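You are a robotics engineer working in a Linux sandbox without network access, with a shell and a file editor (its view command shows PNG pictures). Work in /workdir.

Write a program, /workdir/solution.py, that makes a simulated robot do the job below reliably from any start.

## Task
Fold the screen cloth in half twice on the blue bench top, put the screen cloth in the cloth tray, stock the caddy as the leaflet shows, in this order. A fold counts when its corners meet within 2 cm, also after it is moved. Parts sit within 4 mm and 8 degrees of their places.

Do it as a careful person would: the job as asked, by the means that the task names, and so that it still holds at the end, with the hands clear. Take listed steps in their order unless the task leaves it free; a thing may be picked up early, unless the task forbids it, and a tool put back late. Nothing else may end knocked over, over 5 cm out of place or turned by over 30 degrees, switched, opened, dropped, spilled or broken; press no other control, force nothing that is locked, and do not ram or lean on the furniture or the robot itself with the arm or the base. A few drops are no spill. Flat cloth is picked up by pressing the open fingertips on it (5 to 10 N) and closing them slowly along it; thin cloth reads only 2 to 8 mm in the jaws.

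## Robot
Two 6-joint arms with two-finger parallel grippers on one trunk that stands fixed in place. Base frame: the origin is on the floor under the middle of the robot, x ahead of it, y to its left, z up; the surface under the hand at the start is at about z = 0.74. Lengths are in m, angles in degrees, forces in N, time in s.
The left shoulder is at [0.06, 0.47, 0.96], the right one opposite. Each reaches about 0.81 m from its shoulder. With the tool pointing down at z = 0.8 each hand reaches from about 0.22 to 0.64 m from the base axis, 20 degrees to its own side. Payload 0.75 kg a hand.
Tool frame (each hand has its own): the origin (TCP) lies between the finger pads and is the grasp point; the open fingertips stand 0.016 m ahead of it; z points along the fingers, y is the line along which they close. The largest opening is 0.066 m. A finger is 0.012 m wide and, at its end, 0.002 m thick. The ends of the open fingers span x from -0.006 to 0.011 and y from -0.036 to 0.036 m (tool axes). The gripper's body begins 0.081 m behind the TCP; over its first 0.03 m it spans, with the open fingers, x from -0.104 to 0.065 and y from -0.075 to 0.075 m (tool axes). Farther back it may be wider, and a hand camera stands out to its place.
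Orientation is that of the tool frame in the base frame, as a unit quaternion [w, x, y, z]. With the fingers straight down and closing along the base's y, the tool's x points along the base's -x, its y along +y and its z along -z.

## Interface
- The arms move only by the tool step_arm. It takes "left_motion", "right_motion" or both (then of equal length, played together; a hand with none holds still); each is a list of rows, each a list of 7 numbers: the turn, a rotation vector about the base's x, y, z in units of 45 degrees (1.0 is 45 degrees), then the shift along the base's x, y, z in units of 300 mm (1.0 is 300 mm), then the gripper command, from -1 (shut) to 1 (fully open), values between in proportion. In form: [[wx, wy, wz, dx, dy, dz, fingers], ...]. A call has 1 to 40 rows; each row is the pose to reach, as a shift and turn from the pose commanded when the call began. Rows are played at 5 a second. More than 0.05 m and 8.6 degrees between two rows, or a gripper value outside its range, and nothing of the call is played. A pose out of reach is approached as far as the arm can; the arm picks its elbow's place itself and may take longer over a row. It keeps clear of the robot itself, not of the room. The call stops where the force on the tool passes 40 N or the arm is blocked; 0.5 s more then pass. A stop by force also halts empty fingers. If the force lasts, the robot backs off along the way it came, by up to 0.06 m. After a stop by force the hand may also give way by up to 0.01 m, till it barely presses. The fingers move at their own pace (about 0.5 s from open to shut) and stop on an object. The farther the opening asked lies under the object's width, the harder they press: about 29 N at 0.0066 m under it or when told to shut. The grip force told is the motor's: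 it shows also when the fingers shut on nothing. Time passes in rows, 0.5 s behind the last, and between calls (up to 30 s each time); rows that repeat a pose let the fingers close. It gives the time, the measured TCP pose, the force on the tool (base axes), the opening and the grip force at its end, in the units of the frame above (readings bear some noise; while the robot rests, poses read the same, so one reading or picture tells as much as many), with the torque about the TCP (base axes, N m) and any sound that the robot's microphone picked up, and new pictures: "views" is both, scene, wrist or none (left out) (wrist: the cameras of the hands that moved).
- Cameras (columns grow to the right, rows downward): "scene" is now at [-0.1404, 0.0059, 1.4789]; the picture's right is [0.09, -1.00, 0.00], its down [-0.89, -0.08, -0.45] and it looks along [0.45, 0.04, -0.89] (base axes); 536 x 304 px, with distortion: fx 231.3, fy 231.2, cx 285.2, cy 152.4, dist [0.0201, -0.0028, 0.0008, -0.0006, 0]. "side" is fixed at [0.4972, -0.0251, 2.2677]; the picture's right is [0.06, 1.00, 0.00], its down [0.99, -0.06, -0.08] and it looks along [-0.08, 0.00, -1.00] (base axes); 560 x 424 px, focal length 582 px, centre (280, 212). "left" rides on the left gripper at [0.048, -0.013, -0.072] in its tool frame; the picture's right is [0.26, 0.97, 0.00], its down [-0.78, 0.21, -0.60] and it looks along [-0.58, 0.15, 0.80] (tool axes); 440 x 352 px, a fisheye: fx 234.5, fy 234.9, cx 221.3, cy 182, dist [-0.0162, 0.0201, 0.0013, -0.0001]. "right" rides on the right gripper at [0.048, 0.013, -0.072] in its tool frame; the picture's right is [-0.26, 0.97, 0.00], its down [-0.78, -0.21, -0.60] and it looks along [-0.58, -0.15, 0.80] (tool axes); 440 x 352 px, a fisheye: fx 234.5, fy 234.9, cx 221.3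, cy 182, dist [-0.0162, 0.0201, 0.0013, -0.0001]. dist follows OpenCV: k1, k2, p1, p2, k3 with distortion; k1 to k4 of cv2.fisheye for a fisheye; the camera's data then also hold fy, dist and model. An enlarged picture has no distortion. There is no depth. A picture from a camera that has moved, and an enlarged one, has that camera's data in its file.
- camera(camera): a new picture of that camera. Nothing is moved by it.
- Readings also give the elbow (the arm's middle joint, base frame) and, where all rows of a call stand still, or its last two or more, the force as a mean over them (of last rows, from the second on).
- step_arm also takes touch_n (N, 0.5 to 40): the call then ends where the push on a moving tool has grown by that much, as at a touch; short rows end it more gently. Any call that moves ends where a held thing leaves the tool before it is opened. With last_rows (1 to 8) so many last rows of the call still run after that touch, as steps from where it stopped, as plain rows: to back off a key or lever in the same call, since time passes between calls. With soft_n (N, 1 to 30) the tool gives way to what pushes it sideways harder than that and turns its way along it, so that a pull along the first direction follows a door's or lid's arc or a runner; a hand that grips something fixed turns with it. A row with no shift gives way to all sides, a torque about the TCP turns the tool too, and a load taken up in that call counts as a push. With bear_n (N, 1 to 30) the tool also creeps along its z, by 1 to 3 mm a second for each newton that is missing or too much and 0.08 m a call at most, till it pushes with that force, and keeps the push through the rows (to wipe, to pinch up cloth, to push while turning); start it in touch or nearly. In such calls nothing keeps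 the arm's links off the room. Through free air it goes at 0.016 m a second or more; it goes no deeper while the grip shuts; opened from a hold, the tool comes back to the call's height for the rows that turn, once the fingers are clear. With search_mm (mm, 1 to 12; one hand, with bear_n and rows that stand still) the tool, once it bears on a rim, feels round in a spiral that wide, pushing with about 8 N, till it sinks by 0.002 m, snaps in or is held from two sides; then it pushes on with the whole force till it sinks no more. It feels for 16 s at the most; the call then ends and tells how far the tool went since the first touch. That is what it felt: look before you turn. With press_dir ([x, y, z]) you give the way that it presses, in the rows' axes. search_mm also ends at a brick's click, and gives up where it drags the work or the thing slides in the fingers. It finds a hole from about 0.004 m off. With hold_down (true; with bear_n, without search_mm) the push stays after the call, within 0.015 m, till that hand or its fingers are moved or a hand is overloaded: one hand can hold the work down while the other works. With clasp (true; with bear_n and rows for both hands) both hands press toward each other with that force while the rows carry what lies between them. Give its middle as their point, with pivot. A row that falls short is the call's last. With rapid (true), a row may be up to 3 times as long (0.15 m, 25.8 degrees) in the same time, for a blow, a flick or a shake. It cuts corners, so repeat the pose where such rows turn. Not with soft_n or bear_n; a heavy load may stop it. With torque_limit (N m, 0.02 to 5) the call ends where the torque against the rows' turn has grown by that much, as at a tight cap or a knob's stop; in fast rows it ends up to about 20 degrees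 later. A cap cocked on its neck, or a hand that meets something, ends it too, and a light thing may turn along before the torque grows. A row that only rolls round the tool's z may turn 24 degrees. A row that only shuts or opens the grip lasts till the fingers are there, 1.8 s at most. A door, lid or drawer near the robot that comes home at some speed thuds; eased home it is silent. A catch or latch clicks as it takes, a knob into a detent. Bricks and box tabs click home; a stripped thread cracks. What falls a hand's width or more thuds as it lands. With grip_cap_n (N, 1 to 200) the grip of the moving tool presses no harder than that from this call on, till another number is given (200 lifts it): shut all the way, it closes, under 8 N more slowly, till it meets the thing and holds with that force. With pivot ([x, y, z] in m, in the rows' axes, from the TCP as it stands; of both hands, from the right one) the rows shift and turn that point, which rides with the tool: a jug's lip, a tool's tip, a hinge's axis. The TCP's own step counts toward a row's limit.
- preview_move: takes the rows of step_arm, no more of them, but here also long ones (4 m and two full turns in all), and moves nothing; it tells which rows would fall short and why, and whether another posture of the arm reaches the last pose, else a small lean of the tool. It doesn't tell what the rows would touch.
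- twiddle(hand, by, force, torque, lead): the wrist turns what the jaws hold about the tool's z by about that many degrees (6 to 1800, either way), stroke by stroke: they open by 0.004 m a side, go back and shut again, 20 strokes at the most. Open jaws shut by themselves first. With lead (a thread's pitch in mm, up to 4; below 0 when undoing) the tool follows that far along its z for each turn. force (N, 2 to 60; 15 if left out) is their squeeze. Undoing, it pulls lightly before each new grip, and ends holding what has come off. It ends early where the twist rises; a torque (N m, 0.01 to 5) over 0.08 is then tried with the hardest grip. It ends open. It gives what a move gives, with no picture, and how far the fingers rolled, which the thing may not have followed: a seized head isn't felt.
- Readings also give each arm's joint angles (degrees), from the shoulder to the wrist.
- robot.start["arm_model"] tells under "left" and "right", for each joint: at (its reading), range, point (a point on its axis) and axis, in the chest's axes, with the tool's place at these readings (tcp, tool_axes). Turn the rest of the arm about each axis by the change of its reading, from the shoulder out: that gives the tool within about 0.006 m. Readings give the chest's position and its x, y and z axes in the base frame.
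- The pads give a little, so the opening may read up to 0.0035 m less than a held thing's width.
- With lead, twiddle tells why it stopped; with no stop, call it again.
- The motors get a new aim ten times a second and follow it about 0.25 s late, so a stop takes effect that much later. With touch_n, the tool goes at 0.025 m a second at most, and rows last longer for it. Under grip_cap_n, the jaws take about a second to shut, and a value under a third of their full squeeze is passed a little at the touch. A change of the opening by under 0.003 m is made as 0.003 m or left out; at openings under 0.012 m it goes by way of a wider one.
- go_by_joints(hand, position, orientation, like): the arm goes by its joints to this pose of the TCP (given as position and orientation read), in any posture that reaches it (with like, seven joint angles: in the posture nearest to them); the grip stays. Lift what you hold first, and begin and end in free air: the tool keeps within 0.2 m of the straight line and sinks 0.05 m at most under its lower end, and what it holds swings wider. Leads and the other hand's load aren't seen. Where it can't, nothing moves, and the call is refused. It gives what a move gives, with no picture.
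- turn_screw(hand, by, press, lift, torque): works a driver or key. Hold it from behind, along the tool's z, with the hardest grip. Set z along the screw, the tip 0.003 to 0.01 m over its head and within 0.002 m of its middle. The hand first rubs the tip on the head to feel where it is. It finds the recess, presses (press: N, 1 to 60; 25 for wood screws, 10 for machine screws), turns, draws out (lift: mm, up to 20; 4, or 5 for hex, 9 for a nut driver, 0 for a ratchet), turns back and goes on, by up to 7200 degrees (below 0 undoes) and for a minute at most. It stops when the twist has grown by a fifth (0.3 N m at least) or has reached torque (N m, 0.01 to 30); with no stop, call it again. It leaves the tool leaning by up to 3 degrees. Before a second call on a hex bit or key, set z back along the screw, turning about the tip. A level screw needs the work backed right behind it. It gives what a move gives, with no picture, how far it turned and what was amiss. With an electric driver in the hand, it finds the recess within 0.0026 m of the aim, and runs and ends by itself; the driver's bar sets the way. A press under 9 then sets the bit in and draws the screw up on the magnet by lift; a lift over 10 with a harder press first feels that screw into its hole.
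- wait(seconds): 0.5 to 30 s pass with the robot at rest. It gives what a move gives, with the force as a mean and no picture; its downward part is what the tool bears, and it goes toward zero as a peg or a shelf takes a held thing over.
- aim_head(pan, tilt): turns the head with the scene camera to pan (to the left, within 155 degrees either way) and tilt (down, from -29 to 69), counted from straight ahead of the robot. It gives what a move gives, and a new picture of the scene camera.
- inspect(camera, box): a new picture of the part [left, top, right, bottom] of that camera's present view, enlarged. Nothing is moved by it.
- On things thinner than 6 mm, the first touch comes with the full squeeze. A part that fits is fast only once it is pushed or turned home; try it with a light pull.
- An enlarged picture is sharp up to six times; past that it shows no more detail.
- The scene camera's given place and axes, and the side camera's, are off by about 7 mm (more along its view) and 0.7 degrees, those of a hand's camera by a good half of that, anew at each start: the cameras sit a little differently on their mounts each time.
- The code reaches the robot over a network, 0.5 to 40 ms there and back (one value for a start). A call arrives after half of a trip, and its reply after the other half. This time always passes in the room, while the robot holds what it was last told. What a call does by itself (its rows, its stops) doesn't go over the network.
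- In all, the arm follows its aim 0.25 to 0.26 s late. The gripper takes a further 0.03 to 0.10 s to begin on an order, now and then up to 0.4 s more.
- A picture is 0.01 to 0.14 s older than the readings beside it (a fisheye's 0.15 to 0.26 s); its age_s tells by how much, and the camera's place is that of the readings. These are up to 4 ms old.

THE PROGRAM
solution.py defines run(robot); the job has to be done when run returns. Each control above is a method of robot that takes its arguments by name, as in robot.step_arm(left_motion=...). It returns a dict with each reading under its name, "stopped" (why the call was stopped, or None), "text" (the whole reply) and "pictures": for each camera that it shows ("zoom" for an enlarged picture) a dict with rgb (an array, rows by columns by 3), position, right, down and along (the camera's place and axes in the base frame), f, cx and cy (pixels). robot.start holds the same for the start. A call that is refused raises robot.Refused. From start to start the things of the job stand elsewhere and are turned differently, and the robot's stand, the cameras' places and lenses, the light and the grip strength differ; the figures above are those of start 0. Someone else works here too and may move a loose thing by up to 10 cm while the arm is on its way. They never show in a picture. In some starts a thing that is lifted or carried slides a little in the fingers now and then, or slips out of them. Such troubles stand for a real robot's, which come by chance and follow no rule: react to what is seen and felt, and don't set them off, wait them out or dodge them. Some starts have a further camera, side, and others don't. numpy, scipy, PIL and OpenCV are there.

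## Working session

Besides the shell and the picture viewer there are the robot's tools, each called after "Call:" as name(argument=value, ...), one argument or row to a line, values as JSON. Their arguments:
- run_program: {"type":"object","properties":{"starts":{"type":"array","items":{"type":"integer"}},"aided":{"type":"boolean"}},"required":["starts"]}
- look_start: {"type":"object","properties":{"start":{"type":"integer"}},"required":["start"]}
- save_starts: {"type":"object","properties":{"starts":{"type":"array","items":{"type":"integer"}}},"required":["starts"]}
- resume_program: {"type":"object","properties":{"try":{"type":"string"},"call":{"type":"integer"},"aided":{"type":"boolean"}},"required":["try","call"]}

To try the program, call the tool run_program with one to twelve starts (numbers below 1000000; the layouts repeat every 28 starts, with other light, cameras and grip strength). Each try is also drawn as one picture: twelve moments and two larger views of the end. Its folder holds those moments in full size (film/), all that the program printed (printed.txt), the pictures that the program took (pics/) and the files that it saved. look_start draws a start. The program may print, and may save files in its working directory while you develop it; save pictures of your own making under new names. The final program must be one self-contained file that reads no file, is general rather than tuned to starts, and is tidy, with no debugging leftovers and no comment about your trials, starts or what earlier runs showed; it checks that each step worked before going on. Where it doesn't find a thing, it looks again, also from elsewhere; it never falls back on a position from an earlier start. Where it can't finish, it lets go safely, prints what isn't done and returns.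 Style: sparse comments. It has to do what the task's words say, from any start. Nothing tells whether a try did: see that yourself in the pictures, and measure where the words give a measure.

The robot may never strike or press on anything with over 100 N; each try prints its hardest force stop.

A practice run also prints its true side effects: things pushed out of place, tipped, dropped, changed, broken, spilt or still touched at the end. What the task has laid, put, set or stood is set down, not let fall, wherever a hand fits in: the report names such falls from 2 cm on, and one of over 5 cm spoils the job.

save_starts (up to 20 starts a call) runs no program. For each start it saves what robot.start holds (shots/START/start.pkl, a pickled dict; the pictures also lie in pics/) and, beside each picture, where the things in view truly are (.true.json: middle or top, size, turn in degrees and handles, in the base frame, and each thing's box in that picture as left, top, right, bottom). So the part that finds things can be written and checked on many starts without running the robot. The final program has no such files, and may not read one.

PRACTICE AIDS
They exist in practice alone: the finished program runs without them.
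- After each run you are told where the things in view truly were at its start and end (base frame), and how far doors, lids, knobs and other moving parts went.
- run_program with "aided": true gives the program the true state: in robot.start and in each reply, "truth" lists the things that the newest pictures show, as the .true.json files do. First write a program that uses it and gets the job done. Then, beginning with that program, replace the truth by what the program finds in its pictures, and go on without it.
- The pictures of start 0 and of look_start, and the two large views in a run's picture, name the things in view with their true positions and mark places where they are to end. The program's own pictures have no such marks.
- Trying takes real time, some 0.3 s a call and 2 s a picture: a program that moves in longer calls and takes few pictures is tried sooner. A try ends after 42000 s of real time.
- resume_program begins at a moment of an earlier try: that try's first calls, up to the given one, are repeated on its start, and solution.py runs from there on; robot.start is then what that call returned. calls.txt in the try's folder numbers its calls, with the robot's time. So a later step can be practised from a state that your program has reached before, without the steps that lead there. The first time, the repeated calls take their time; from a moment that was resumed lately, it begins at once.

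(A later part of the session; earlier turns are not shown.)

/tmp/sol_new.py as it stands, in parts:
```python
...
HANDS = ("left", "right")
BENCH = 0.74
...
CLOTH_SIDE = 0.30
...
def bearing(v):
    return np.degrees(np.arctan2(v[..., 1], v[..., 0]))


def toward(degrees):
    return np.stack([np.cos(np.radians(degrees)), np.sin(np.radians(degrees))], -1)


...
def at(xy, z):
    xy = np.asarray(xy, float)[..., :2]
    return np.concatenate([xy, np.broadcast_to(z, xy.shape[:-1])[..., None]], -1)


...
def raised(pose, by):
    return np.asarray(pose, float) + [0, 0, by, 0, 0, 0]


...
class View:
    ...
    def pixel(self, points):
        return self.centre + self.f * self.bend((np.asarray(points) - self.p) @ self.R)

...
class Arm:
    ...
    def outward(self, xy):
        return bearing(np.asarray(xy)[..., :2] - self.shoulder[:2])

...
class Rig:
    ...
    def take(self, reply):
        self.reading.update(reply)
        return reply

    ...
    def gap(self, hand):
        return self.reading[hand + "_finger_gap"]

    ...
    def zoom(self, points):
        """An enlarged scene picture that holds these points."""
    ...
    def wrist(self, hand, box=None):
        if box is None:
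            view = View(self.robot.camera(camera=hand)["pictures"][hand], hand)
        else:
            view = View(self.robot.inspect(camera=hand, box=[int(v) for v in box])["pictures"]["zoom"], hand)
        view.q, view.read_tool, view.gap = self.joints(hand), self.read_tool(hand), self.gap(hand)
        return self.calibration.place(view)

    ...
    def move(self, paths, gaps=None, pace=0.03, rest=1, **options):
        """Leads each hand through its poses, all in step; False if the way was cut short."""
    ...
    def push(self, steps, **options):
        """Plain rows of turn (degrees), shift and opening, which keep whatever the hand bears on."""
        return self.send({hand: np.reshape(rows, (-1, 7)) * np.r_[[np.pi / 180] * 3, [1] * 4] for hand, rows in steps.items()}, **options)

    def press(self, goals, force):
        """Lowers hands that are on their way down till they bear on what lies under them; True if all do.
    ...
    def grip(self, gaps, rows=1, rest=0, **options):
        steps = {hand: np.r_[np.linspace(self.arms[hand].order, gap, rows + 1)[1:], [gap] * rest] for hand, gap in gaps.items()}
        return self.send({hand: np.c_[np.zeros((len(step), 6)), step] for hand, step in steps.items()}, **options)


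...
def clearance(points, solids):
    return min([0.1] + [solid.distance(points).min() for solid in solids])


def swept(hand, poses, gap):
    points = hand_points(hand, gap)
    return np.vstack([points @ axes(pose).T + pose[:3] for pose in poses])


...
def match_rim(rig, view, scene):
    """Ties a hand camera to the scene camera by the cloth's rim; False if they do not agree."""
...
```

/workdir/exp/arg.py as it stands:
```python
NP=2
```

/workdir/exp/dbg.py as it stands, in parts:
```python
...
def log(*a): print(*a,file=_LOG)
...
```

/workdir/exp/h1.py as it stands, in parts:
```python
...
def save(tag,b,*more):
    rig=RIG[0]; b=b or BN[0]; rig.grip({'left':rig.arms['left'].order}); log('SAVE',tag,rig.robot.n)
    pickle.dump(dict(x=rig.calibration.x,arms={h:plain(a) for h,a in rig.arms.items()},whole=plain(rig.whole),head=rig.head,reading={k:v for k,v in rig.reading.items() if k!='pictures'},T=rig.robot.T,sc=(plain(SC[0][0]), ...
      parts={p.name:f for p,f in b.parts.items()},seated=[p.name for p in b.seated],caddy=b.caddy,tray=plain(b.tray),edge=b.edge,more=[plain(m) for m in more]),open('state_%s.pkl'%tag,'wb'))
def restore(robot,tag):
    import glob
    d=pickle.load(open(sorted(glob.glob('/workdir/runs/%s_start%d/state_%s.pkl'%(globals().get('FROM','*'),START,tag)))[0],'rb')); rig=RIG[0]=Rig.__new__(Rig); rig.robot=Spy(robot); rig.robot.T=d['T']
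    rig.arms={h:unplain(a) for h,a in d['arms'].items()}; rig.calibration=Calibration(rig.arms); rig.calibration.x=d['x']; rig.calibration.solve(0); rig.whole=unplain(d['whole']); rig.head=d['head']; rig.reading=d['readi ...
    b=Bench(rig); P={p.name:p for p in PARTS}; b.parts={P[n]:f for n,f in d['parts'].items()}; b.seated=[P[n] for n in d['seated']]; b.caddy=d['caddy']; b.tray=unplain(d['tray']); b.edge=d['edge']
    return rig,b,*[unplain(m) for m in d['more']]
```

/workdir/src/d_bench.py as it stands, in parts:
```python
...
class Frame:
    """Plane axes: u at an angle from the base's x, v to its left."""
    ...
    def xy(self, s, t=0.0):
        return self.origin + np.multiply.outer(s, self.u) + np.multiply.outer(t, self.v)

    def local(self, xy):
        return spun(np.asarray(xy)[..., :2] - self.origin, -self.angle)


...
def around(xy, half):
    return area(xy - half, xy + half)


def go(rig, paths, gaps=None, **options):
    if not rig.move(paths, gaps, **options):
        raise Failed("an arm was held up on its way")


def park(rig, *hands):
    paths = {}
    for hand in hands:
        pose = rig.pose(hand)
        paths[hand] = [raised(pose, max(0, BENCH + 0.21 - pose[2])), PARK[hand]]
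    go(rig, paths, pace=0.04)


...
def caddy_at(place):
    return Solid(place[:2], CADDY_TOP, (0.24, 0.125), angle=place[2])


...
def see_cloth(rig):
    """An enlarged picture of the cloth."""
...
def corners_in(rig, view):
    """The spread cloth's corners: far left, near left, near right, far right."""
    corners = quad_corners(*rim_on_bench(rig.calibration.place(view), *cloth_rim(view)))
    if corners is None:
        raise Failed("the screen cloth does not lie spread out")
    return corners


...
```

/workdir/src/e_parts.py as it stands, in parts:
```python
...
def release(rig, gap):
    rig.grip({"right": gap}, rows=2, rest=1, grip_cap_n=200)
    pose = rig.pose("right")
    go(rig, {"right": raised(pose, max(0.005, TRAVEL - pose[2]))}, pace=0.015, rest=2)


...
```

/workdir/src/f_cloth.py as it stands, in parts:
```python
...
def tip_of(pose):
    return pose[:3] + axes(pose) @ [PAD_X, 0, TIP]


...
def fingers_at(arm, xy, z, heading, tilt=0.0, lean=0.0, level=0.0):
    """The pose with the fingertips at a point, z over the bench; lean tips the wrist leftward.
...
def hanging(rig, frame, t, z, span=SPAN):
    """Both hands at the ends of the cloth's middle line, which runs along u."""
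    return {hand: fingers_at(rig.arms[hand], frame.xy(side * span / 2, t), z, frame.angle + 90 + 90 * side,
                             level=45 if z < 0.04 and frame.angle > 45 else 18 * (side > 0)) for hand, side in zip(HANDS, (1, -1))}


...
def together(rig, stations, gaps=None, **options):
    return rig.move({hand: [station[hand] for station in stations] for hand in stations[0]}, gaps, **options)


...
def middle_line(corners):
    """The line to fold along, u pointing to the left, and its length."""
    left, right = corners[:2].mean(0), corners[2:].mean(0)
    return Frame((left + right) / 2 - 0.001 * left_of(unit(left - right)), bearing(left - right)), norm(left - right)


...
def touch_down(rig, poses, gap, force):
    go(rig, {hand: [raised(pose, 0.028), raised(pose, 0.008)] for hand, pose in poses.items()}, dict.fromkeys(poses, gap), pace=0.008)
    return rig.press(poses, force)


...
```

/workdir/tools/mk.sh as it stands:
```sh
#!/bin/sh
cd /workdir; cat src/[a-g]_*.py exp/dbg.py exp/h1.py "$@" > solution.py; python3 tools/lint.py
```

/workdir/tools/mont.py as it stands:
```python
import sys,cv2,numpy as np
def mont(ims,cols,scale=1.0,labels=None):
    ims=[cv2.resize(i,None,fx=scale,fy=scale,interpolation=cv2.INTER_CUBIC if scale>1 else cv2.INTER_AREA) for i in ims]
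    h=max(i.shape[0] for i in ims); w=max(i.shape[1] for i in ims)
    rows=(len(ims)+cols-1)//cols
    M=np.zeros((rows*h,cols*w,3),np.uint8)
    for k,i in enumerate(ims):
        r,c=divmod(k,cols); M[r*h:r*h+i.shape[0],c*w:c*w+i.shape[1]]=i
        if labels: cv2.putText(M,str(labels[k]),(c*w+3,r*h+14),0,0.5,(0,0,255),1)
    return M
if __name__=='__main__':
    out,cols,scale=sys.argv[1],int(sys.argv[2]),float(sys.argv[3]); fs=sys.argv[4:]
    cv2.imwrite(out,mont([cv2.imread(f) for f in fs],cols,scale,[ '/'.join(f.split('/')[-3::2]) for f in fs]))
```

View /tmp/m.png

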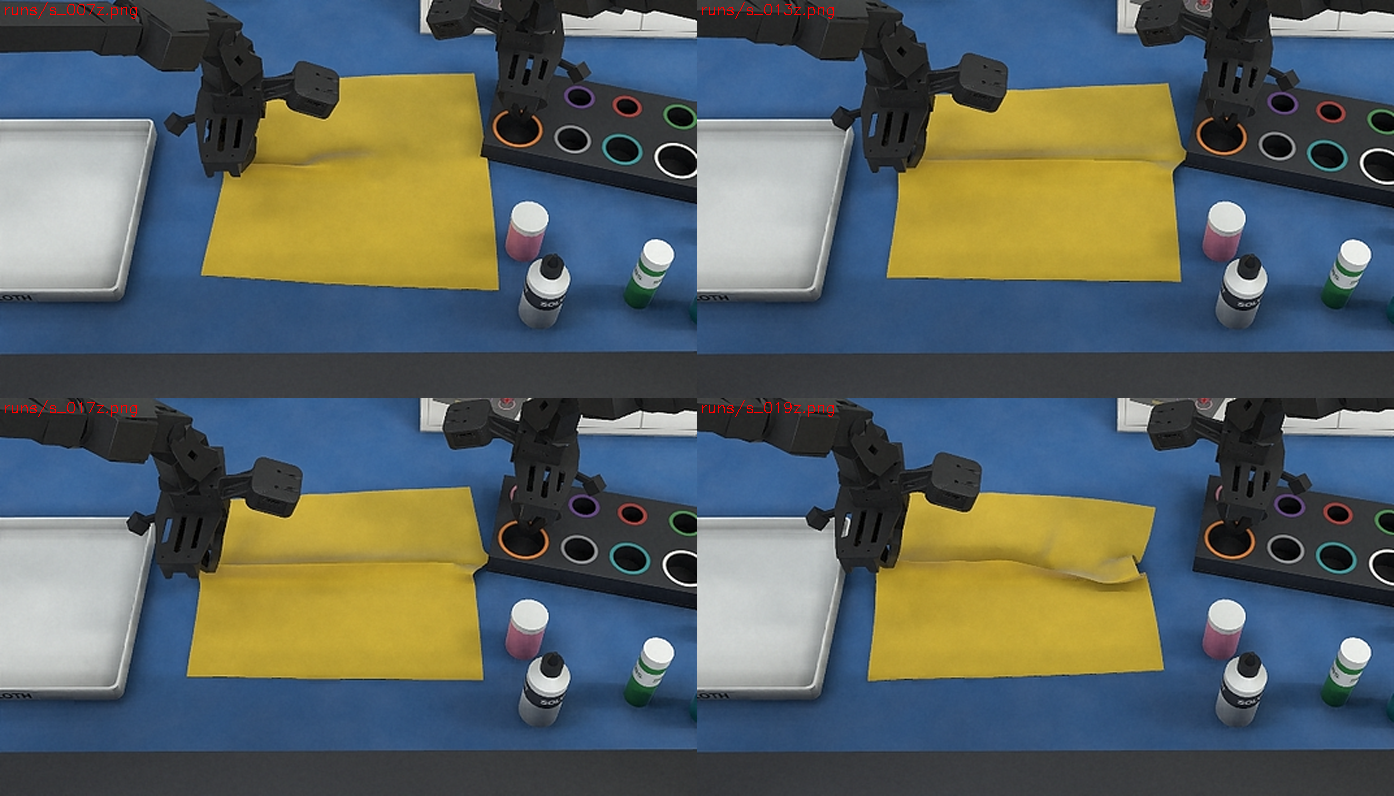

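```bash
cd /workdir && cat > exp/e93.py <<'E'
FROM='243'
def run(robot):
    rig,bench,start,corner=restore(robot,'hook'); L=rig.arms['left']
    out=L.outward(corner); way=-toward(out)
    pose=fingers_at(L,corner+ARG['d']*way,0.001,out)
    go(rig, {"left": raised(pose, 0.06)}, {"left": ARG['gap']})
    touch_down(rig, {"left": pose}, ARG['gap'], ARG['N'])
    fr=Frame(corner,bearing(way))
    def rep(tag,pic=True):
        if pic:
            v=rig.wrist('left'); c=v.pixel(at(corner,BENCH)); c=np.clip(c,[110,88],[330,264])
            cv2.imwrite('t_%s.png'%tag,rig.wrist('left',np.r_[c-[110,88],c+[110,88]]).rgb[...,::-1].astype(np.uint8))
        T=rig.robot.T; c=np.array(T['screen cloth']['own_corners'])*1000
        log(tag,rig.robot.n,(fr.local(tip_of(rig.pose('left')))*1000).round(1),(fr.local(tip_of(rig.pose('right')))*1000).round(1),rig.reading['left_force'],rig.reading['right_force'],'cloth',c[:,:2].round().ravel(),T['screen cloth']['top_z'],'caddy',np.round(np.array(T['cleaning caddy']['centre'])*1000)[:2])
    rep('00')
    for k in range(ARG['n']):
        rig.push({'left':[[0,0,0,*(way*ARG['step']*p),0,ARG['gap']] for p in np.linspace(0.025,1,40)]})
        rep('%02d'%(k+1),k%2==1)
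        rig.press({'left':pose},ARG['N'])
    rig.zoom(around(corner+[0,0.1],0.25))
E
echo "ARG=dict(d=0.045,gap=0.03,N=12,step=0.004,n=18)" > exp/arg.py; sh tools/mk.sh exp/e93.py exp/arg.py
```

```text
(no output)
```

Call:
resume_program(
  try="243_start473",
  call=41,
  aided=true,
)

```text
start 473: the program ran to its end; ended at 254 s after 80 calls; force stops 1, the hardest at 40 N; side effects: cs caddy is still touched; cs cloth is still touched; picture: runs/319_start473/film.png
truly, at the start (base frame, m): screen cloth middle [0.437, 0.023, 0.741], its own corners [[0.287, 0.172, 0.741], [0.287, -0.126, 0.741], [0.586, -0.121, 0.742], [0.584, 0.168, 0.741]], 99% lying open; blue bench top top [0.535, 0.025, 0.74], turned -90.0 degrees; cloth tray inside top [0.385, 0.36, 0.744], turned -90.0 degrees; cleaning caddy middle [0.483, -0.249, 0.754], turned 74.0 degrees; solvent bottle middle [0.263, -0.158, 0.793], turned -45.0 degrees; screen spray middle [0.26, -0.321, 0.794], turned 25.0 degrees; finger cot tube middle [0.355, -0.44, 0.775], turned -103.0 degrees; air blower middle [0.24, -0.394, 0.794], turned 101.0 degrees; swab tube middle [0.279, -0.258, 0.783], turned -22.0 degrees; lens brush middle [0.348, -0.358, 0.78], turned 124.0 degrees; inspection torch middle [0.37, -0.501, 0.782], turned 43.0 degrees; sticker tub middle [0.337, -0.151, 0.769], turned 112.0 degrees; leaflet middle [0.746, -0.27, 0.873], turned -92.0 degrees
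truly, at the end (base frame, m): screen cloth middle [0.433, 0.023, 0.742], its own corners [[0.287, 0.172, 0.741], [0.298, -0.124, 0.741], [0.566, -0.133, 0.742], [0.584, 0.163, 0.741]], 95% lying open; blue bench top top [0.535, 0.025, 0.74], turned -90.0 degrees; cloth tray inside top [0.385, 0.36, 0.744], turned -90.0 degrees; cleaning caddy middle [0.483, -0.249, 0.754], turned 74.0 degrees; solvent bottle middle [0.263, -0.158, 0.793], turned -45.0 degrees; screen spray middle [0.26, -0.321, 0.794], turned 25.0 degrees; finger cot tube middle [0.355, -0.44, 0.775], turned -103.0 degrees; air blower middle [0.24, -0.394, 0.794], turned 101.0 degrees; swab tube middle [0.279, -0.258, 0.783], turned -22.0 degrees; lens brush middle [0.348, -0.358, 0.78], turned 124.0 degrees; inspection torch middle [0.37, -0.501, 0.782], turned 43.0 degrees; sticker tub middle [0.337, -0.151, 0.769], turned 112.0 degrees; leaflet middle [0.746, -0.27, 0.873], turned -92.0 degrees; cloth tray middle [0.385, 0.36, 0.752], turned -90.0 degrees
```

```bash
cd /workdir && cat runs/319*/log.txt; python3 tools/mont.py /tmp/m.png 4 0.8 runs/319_start473/t_*.png runs/319_start473/s_*z.png
```

```text
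00 10 [40.9  0.5] [-71.1 -16.2] [10.5, -13.4, 14.2] [5.3, 4.4, 3.2] cloth [ 287.  171.  288. -126.  586. -122.  584.  168.] 0.75 caddy [ 483. -249.]
01 11 [41.4  0.5] [-70.9 -16.2] [14.2, -19.8, 8.8] [3.5, 2.5, 5.0] cloth [ 287.  172.  288. -126.  586. -122.  584.  168.] 0.75 caddy [ 483. -249.]
02 19 [42.1  0.5] [-70.9 -16.3] [8.9, -12.2, 15.2] [2.1, 0.8, 4.1] cloth [ 287.  172.  288. -126.  586. -122.  584.  168.] 0.75 caddy [ 483. -249.]
03 23 [44.4  0.4] [-70.9 -16.2] [16.2, -23.6, 17.1] [2.1, 1.4, 4.5] cloth [ 287.  172.  288. -126.  584. -122.  584.  168.] 0.75 caddy [ 483. -249.]
04 27 [47.6  0.5] [-70.9 -16.2] [15.8, -21.6, 17.6] [1.1, 1.7, 3.9] cloth [ 287.  172.  289. -126.  580. -126.  584.  168.] 0.749 caddy [ 483. -249.]
05 28 [51.6  0.6] [-70.9 -16.2] [13.7, -19.0, 17.5] [1.4, 1.9, 3.4] cloth [ 287.  172.  290. -126.  576. -128.  584.  168.] 0.749 caddy [ 483. -249.]
06 31 [54.8  0.4] [-70.9 -16.2] [17.6, -25.9, 15.7] [1.7, 1.0, 4.9] cloth [ 287.  172.  291. -126.  574. -128.  584.  167.] 0.748 caddy [ 483. -249.]
07 33 [56.8  0.4] [-70.8 -16.1] [18.4, -25.6, 17.8] [0.7, 1.0, 5.7] cloth [ 287.  172.  293. -125.  574. -128.  584.  167.] 0.748 caddy [ 483. -249.]
08 36 [60.6  0.1] [-70.8 -16.1] [12.5, -18.5, 16.8] [1.0, 1.1, 4.1] cloth [ 287.  172.  294. -125.  573. -129.  584.  166.] 0.75 caddy [ 483. -249.]
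09 38 [63.8 -0.1] [-70.6 -16.1] [10.5, -14.7, 16.8] [0.5, 1.3, 4.9] cloth [ 287.  172.  295. -125.  571. -129.  584.  166.] 0.752 caddy [ 483. -249.]
STOP call 41 stopped in row 31 (left hand): the force on the tool passed its limit at 40 N (the readings are from after the stop); the commanded pose is now the measured one
10 43 [66.8 -0.3] [-70.8 -16.1] [-4.7, 5.7, 0.6] [12.1, 9.0, 4.8] cloth [ 287.  172.  294. -125.  569. -132.  584.  165.] 0.75 caddy [ 483. -249.]
11 51 [63.7  0.1] [-70.8 -16.1] [10.8, -16.5, 9.8] [4.5, 3.1, 0.8] cloth [ 287.  172.  293. -126.  570. -132.  584.  165.] 0.754 caddy [ 483. -249.]
12 58 [65.2  0.2] [-70.8 -16.1] [11.6, -16.3, 15.8] [2.2, 2.3, 0.2] cloth [ 287.  172.  293. -126.  570. -132.  584.  165.] 0.753 caddy [ 483. -249.]
13 64 [66.1  0.2] [-70.6 -16. ] [14.5, -22.1, 17.4] [1.1, 0.9, -0.3] cloth [ 287.  172.  293. -126.  570. -132.  584.  165.] 0.752 caddy [ 483. -249.]
14 69 [69.3  0.1] [-70.6 -16. ] [16.6, -22.8, 17.7] [1.1, 0.4, 0.1] cloth [ 287.  172.  293. -126.  570. -132.  584.  165.] 0.752 caddy [ 483. -249.]
15 70 [72.9  0.4] [-70.6 -16. ] [13.1, -20.1, 17.9] [-0.3, 1.3, -0.2] cloth [ 287.  172.  294. -126.  570. -132.  584.  165.] 0.752 caddy [ 483. -249.]
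16 73 [76.3  0.1] [-70.6 -16. ] [16.3, -23.2, 18.3] [0.2, 0.9, 0.3] cloth [ 287.  172.  295. -125.  569. -132.  584.  165.] 0.754 caddy [ 483. -249.]
17 74 [79.7 -0.4] [-70.6 -16. ] [16.6, -24.2, 16.3] [0.8, 0.0, 1.0] cloth [ 287.  172.  297. -124.  567. -132.  584.  164.] 0.756 caddy [ 483. -249.]
18 78 [82.5 -0.2] [-70.5 -16. ] [17.4, -27.1, 17.0] [0.9, 1.4, 0.1] cloth [ 287.  172.  298. -124.  566. -133.  584.  163.] 0.757 caddy [ 483. -249.]
```

View /tmp/m.png

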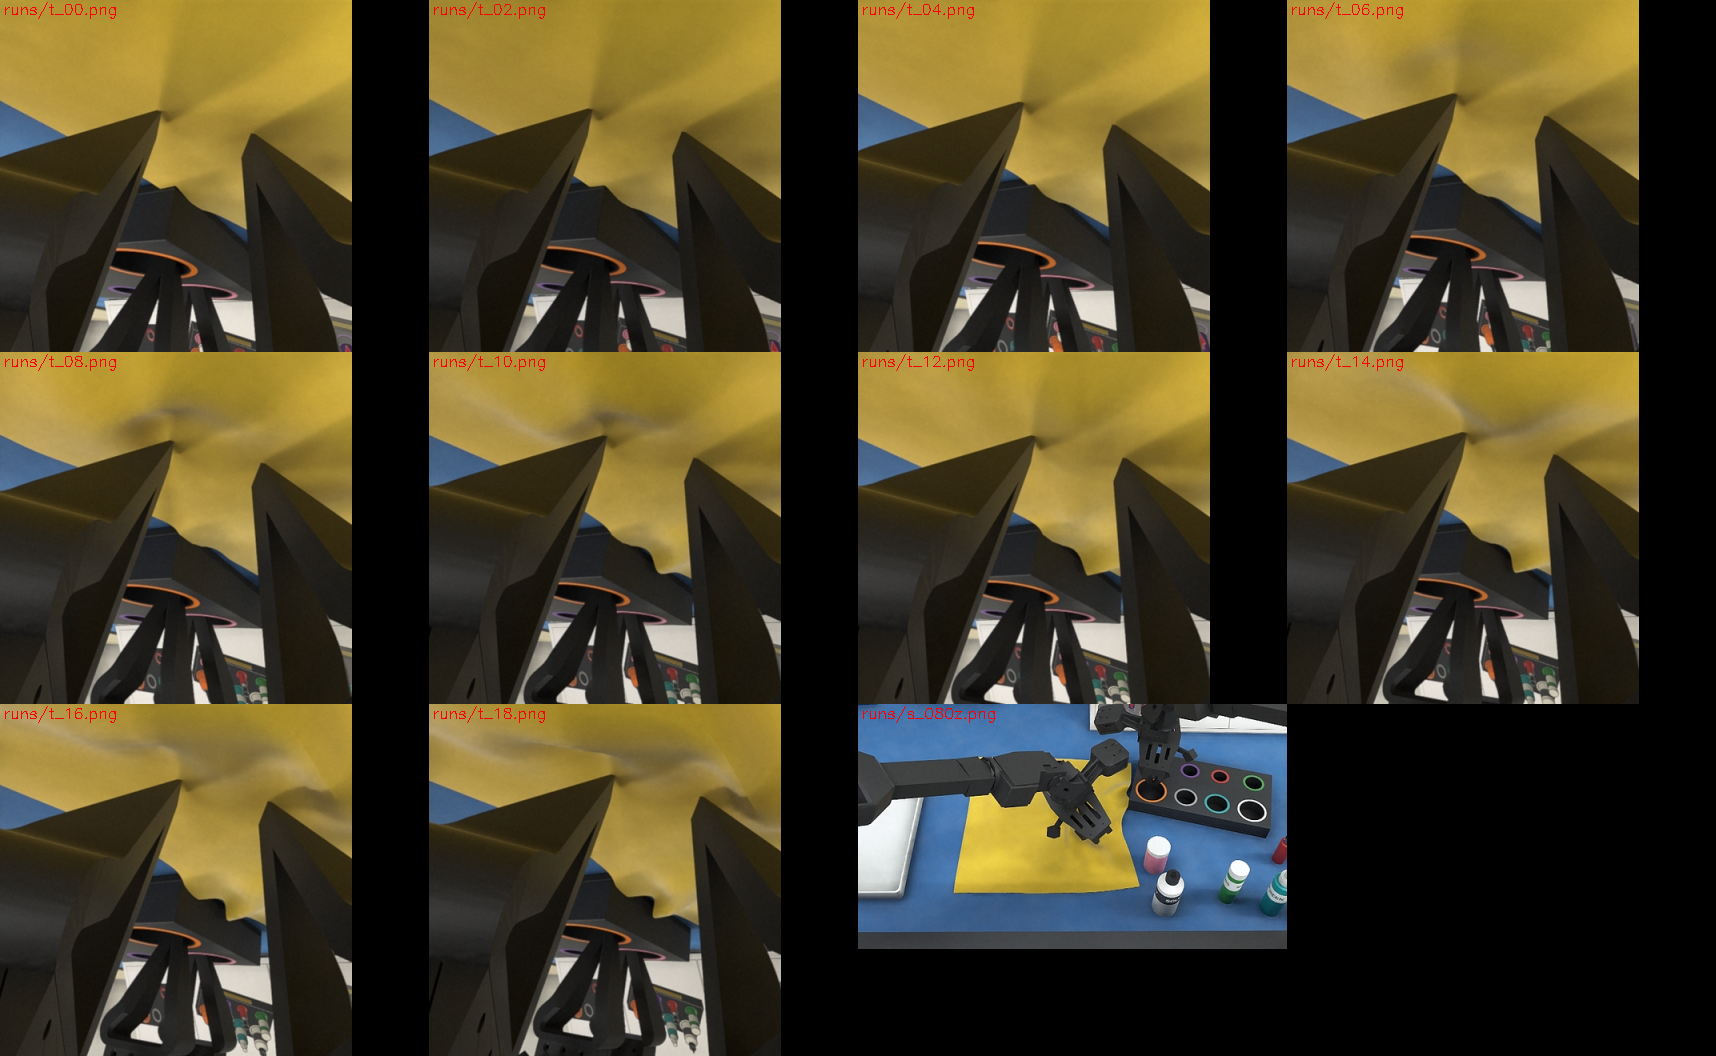

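```bash
cd /workdir && python3 - <<'E'
import cv2,numpy as np,glob
d='runs/319_start473/'
def g(f,box,s):
    i=cv2.imread(f)[box[1]:box[3],box[0]:box[2]].astype(np.float32); i=255*(i/255)**0.6
    return cv2.resize(i,(640,480),interpolation=cv2.INTER_CUBIC).clip(0,255).astype(np.uint8)
a=[g(d+'t_%s.png'%k,(100,140,300,290),1) for k in('00','06','10','18')]+[g(d+'s_080z.png',(240,40,400,160),1),g('runs/318_start473/s_017z.png',(320,70,440,160),1)]
cv2.imwrite('/tmp/m.png',np.vstack([np.hstack(a[:3]),np.hstack(a[3:])]))
E
```

```text
(no output)
```

View /tmp/m.png

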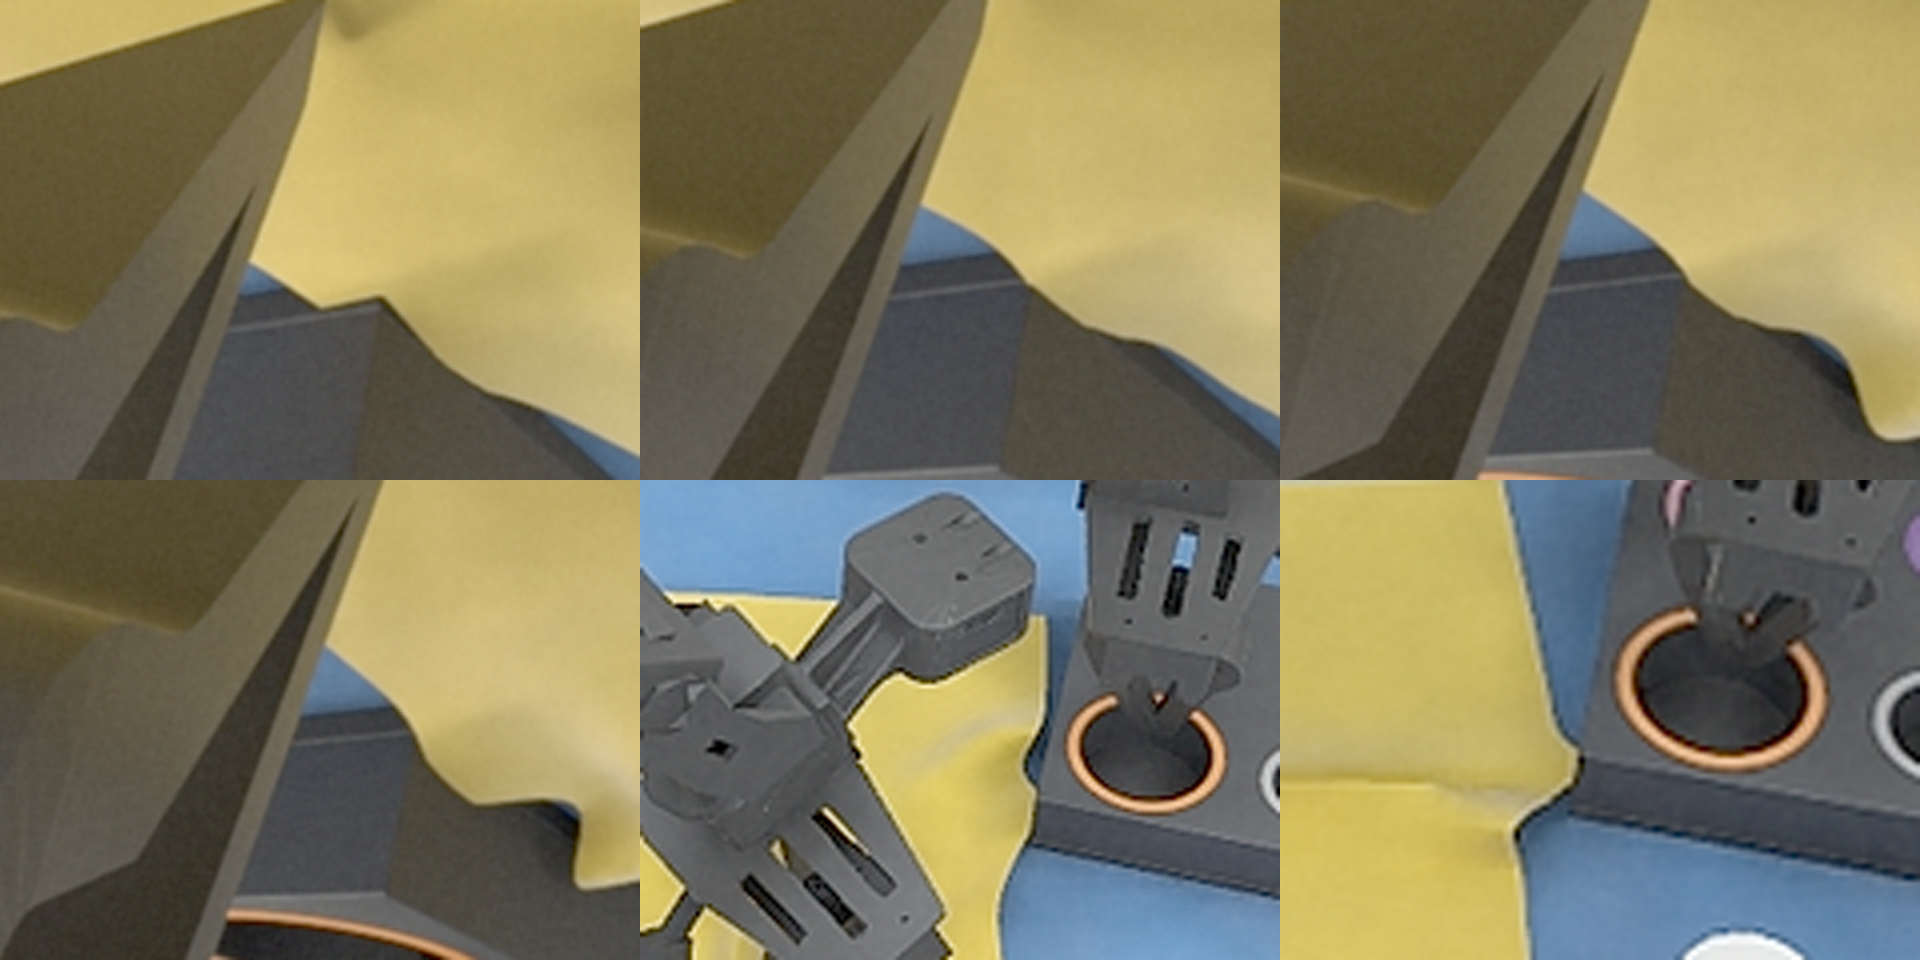

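```bash
cd /workdir; cat > exp/e94.py <<'E'
FROM='243'
def run(robot):
    rig,bench,start,corner=restore(robot,'hook')
    release(rig,0.055); park(rig,*HANDS)
    scene=see_cloth(rig); line,length=middle_line(corners_in(rig,scene))
    together(rig, [hanging(rig, line, 0, 0.16, CLOTH_SIDE)], dict.fromkeys(HANDS, 0.04), rest=2)
    for hand in HANDS: match_rim(rig, rig.wrist(hand), scene) if 0 else None
    def hang(z):
        p=hanging(rig,line,0,z,length-0.036); p['right']=fingers_at(rig.arms['right'],line.xy(-(length-0.036)/2,0),z,line.angle,-14); return p
    log('clear',clearance(swept('right',[hang(0.001)['right']],0.04),[caddy_at(bench.caddy)]),line.local(corner),length/2,hang(0.001)['right'])
    together(rig, [hang(z) for z in (0.12, 0.035)], pace=0.02)
    poses=hang(0.001); touch_down(rig,poses,0.04,8)
    def rep(tag):
        v=rig.zoom(around(line.xy(-0.06),0.2)); T=rig.robot.T; c=np.array(T['screen cloth']['own_corners'])*1000
        log(tag,rig.robot.n,*[(line.local(tip_of(rig.pose(h)))*1000).round(1) for h in HANDS],rig.gap('left'),rig.gap('right'),rig.reading['left_force'],rig.reading['right_force'],'cloth',c[:,:2].round().ravel(),'caddy',np.round(np.array(T['cleaning caddy']['centre'])*1000)[:2],T['cleaning caddy']['yaw'])
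    rep('down'); rig.wrist('right')
    save('down',bench,line,length)
    for rows in (6,2,1):
        if rig.grip({'left': 0.0}, rows=rows, rest=2, grip_cap_n=20): break
    rig.press({'right':poses['right']},7)
    steps=[[0,0,0,*at(line.v*(0.004+0.019*p),0),0.04*(1-p)] for p in np.r_[0,0,np.linspace(0.1,1,10),1,1]]
    if not rig.push({'right':steps},grip_cap_n=20): rig.grip({'right':0.0},rest=2)
    rep('closed'); rig.wrist('right')
    rig.move({h:raised(rig.pose(h),0.004) for h in HANDS},pace=0.002)
    rep('up')
    save('held',bench,line,length)
    p0={h:rig.pose(h) for h in HANDS}
    for k in range(1,13):
        rig.move({h:p0[h]+[*line.u*(0.003*k-0.004*(h=='left')),0,0,0,0] for h in HANDS},pace=0.002)
        rig.take(rig.robot.wait(seconds=5))
        rep('pull%d'%k)
    rig.wrist('right')
E
sh tools/mk.sh exp/e94.py
```

```text
(no output)
```

Call:
resume_program(
  try="243_start473",
  call=41,
  aided=true,
)

```text
start 473: the program ran to its end; ended at 190 s after 61 calls; force stops 0; side effects: cs cloth is still touched; picture: runs/320_start473/film.png
truly, at the start (base frame, m): screen cloth middle [0.437, 0.023, 0.741], its own corners [[0.287, 0.172, 0.741], [0.287, -0.126, 0.741], [0.586, -0.121, 0.742], [0.584, 0.168, 0.741]], 99% lying open; blue bench top top [0.535, 0.025, 0.74], turned -90.0 degrees; cloth tray inside top [0.385, 0.36, 0.744], turned -90.0 degrees; cleaning caddy middle [0.483, -0.249, 0.754], turned 74.0 degrees; solvent bottle middle [0.263, -0.158, 0.793], turned -45.0 degrees; screen spray middle [0.26, -0.321, 0.794], turned 25.0 degrees; finger cot tube middle [0.355, -0.44, 0.775], turned -103.0 degrees; air blower middle [0.24, -0.394, 0.794], turned 101.0 degrees; swab tube middle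 [0.279, -0.258, 0.783], turned -22.0 degrees; lens brush middle [0.348, -0.358, 0.78], turned 124.0 degrees; inspection torch middle [0.37, -0.501, 0.782], turned 43.0 degrees; sticker tub middle [0.337, -0.151, 0.769], turned 112.0 degrees; leaflet middle [0.746, -0.27, 0.873], turned -92.0 degrees
truly, at the end (base frame, m): screen cloth middle [0.431, 0.049, 0.742], its own corners [[0.304, 0.202, 0.741], [0.299, -0.096, 0.741], [0.551, -0.109, 0.742], [0.569, 0.186, 0.741]], 89% lying open; blue bench top top [0.535, 0.025, 0.74], turned -90.0 degrees; cloth tray inside top [0.385, 0.36, 0.744], turned -90.0 degrees; cleaning caddy middle [0.472, -0.24, 0.754], turned 78.0 degrees; solvent bottle middle [0.263, -0.158, 0.793], turned -45.0 degrees; screen spray middle [0.26, -0.321, 0.794], turned 25.0 degrees; finger cot tube middle [0.355, -0.44, 0.775], turned -103.0 degrees; air blower middle [0.24, -0.394, 0.794], turned 101.0 degrees; swab tube middle [0.279, -0.258, 0.783], turned -22.0 degrees; lens brush middle [0.348, -0.358, 0.78], turned 124.0 degrees; inspection torch middle [0.37, -0.501, 0.782], turned 43.0 degrees; sticker tub middle [0.337, -0.151, 0.769], turned 112.0 degrees; cloth tray middle [0.385, 0.36, 0.752], turned -90.0 degrees; pack of surface wipes middle [0.805, 0.225, 0.766], turned -93.0 degrees; leaflet middle [0.746, -0.27, 0.873], turned -92.0 degrees
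```

```bash
cd /workdir && cat runs/320*/log.txt; ls runs/320*/s_*
```

```text
clear 0.005271295697803019 [-0.1408 -0.0193] 0.14719009000605057 [  0.4367  -0.0993   0.757   90.4012 -14.      -0.    ]
down 11 [129.8  -1. ] [-131.3   -1.5] 0.0403 0.0403 [1.4, -0.4, 17.1] [10.3, 11.7, 10.8] cloth [ 287.  172.  288. -126.  586. -121.  584.  168.] caddy [ 483. -249.] 74.0
SAVE down 13
closed 20 [128.6  -0.7] [-135.5    7.3] 0.0047 0.0031 [-1.2, -1.0, 16.7] [21.3, 14.9, 10.1] cloth [ 305.  169.  303. -130.  564. -133.  567.  164.] caddy [ 476. -249.] 78.0
up 23 [129.4  -0. ] [-136.     5.9] 0.0025 0.0025 [4.6, -4.4, -6.7] [11.5, 10.3, -8.0] cloth [ 306.  169.  303. -130.  564. -133.  567.  163.] caddy [ 476. -249.] 78.0
SAVE held 24
pull1 27 [127.4   0.1] [-132.8    3.9] 0.0025 0.0022 [-8.4, 6.7, 2.8] [-7.4, -11.1, 1.7] cloth [ 306.  169.  303. -130.  564. -133.  567.  163.] caddy [ 476. -249.] 78.0
pull2 30 [130.3  -0.2] [-130.1    3.2] 0.0025 0.0022 [9.1, -8.3, -4.9] [-7.1, -11.1, 3.0] cloth [ 305.  169.  303. -129.  563. -133.  568.  164.] caddy [ 476. -249.] 78.0
pull3 33 [135.   -1.1] [-128.9    3.9] 0.0025 0.0022 [8.3, -8.2, -6.0] [-5.1, -8.9, 2.0] cloth [ 304.  172.  303. -126.  563. -131.  571.  165.] caddy [ 476. -249.] 78.0
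pull4 36 [136.6   0.2] [-127.4    3.4] 0.0025 0.0022 [7.5, -6.9, -5.2] [-5.7, -12.1, 2.6] cloth [ 304.  173.  304. -125.  563. -129.  570.  167.] caddy [ 476. -249.] 78.0
pull5 39 [141.7   1.5] [-124.8    2.4] 0.0025 0.0022 [-1.0, -0.5, 3.1] [-6.3, -13.3, 3.1] cloth [ 302.  176.  305. -122.  563. -125.  568.  170.] caddy [ 476. -249.] 78.0
pull6 42 [142.3  -0.8] [-123.4    1.8] 0.0025 0.0022 [6.0, -6.8, -4.8] [-7.0, -15.5, 2.8] cloth [ 303.  178.  305. -120.  563. -125.  568.  170.] caddy [ 476. -249.] 78.0
pull7 45 [144.9   0.2] [-121.2    0.6] 0.0025 0.0022 [11.6, -11.6, -6.0] [-7.2, -16.9, 3.2] cloth [ 303.  179.  306. -119.  563. -123.  568.  171.] caddy [ 476. -249.] 78.0
pull8 48 [149.5   0.8] [-116.9    0.8] 0.0025 0.0022 [7.8, -8.7, -5.3] [-0.2, -8.5, 2.5] cloth [ 302.  183.  307. -115.  562. -119.  566.  175.] caddy [ 475. -246.] 78.0
pull9 51 [151.7   1.3] [-114.1    2.6] 0.0025 0.0022 [-3.4, 0.7, 2.8] [-6.3, -16.6, 2.0] cloth [ 302.  185.  307. -112.  561. -117.  566.  177.] caddy [ 474. -244.] 78.0
pull10 54 [154.9  -0.6] [-110.6    2.4] 0.0025 0.0022 [8.8, -8.2, -5.3] [-7.4, -18.6, 2.9] cloth [ 304.  190.  305. -108.  559. -116.  567.  179.] caddy [ 473. -242.] 78.0
pull11 57 [159.   -0.8] [-97.5  13.2] 0.0025 0.0022 [7.9, -7.9, -4.8] [-4.8, -5.6, 2.5] cloth [ 305.  197.  301.  -99.  553. -112.  568.  183.] caddy [ 472. -240.] 78.0
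pull12 60 [163.7  -0.1] [-93.3  10.9] 0.0025 0.0022 [5.8, -5.0, -1.7] [-9.7, -11.4, 2.7] cloth [ 304.  202.  299.  -96.  551. -109.  569.  186.] caddy [ 472. -240.] 78.0
runs/320_start473/s_005z.png
runs/320_start473/s_011z.png
runs/320_start473/s_012r.png
runs/320_start473/s_020z.png
runs/320_start473/s_021r.png
runs/320_start473/s_023z.png
runs/320_start473/s_027z.png
runs/320_start473/s_030z.png
runs/320_start473/s_033z.png
runs/320_start473/s_036z.png
runs/320_start473/s_039z.png
runs/320_start473/s_042z.png
runs/320_start473/s_045z.png
runs/320_start473/s_048z.png
runs/320_start473/s_051z.png
runs/320_start473/s_054z.png
runs/320_start473/s_057z.png
runs/320_start473/s_060z.png
runs/320_start473/s_061r.png
```

```bash
cd /workdir && d=runs/320_start473; python3 tools/mont.py /tmp/m.png 3 1.1 $d/s_011z.png $d/s_020z.png $d/s_054z.png $d/s_060z.png $d/s_021r.png $d/s_061r.png
```

```text
(no output)
```

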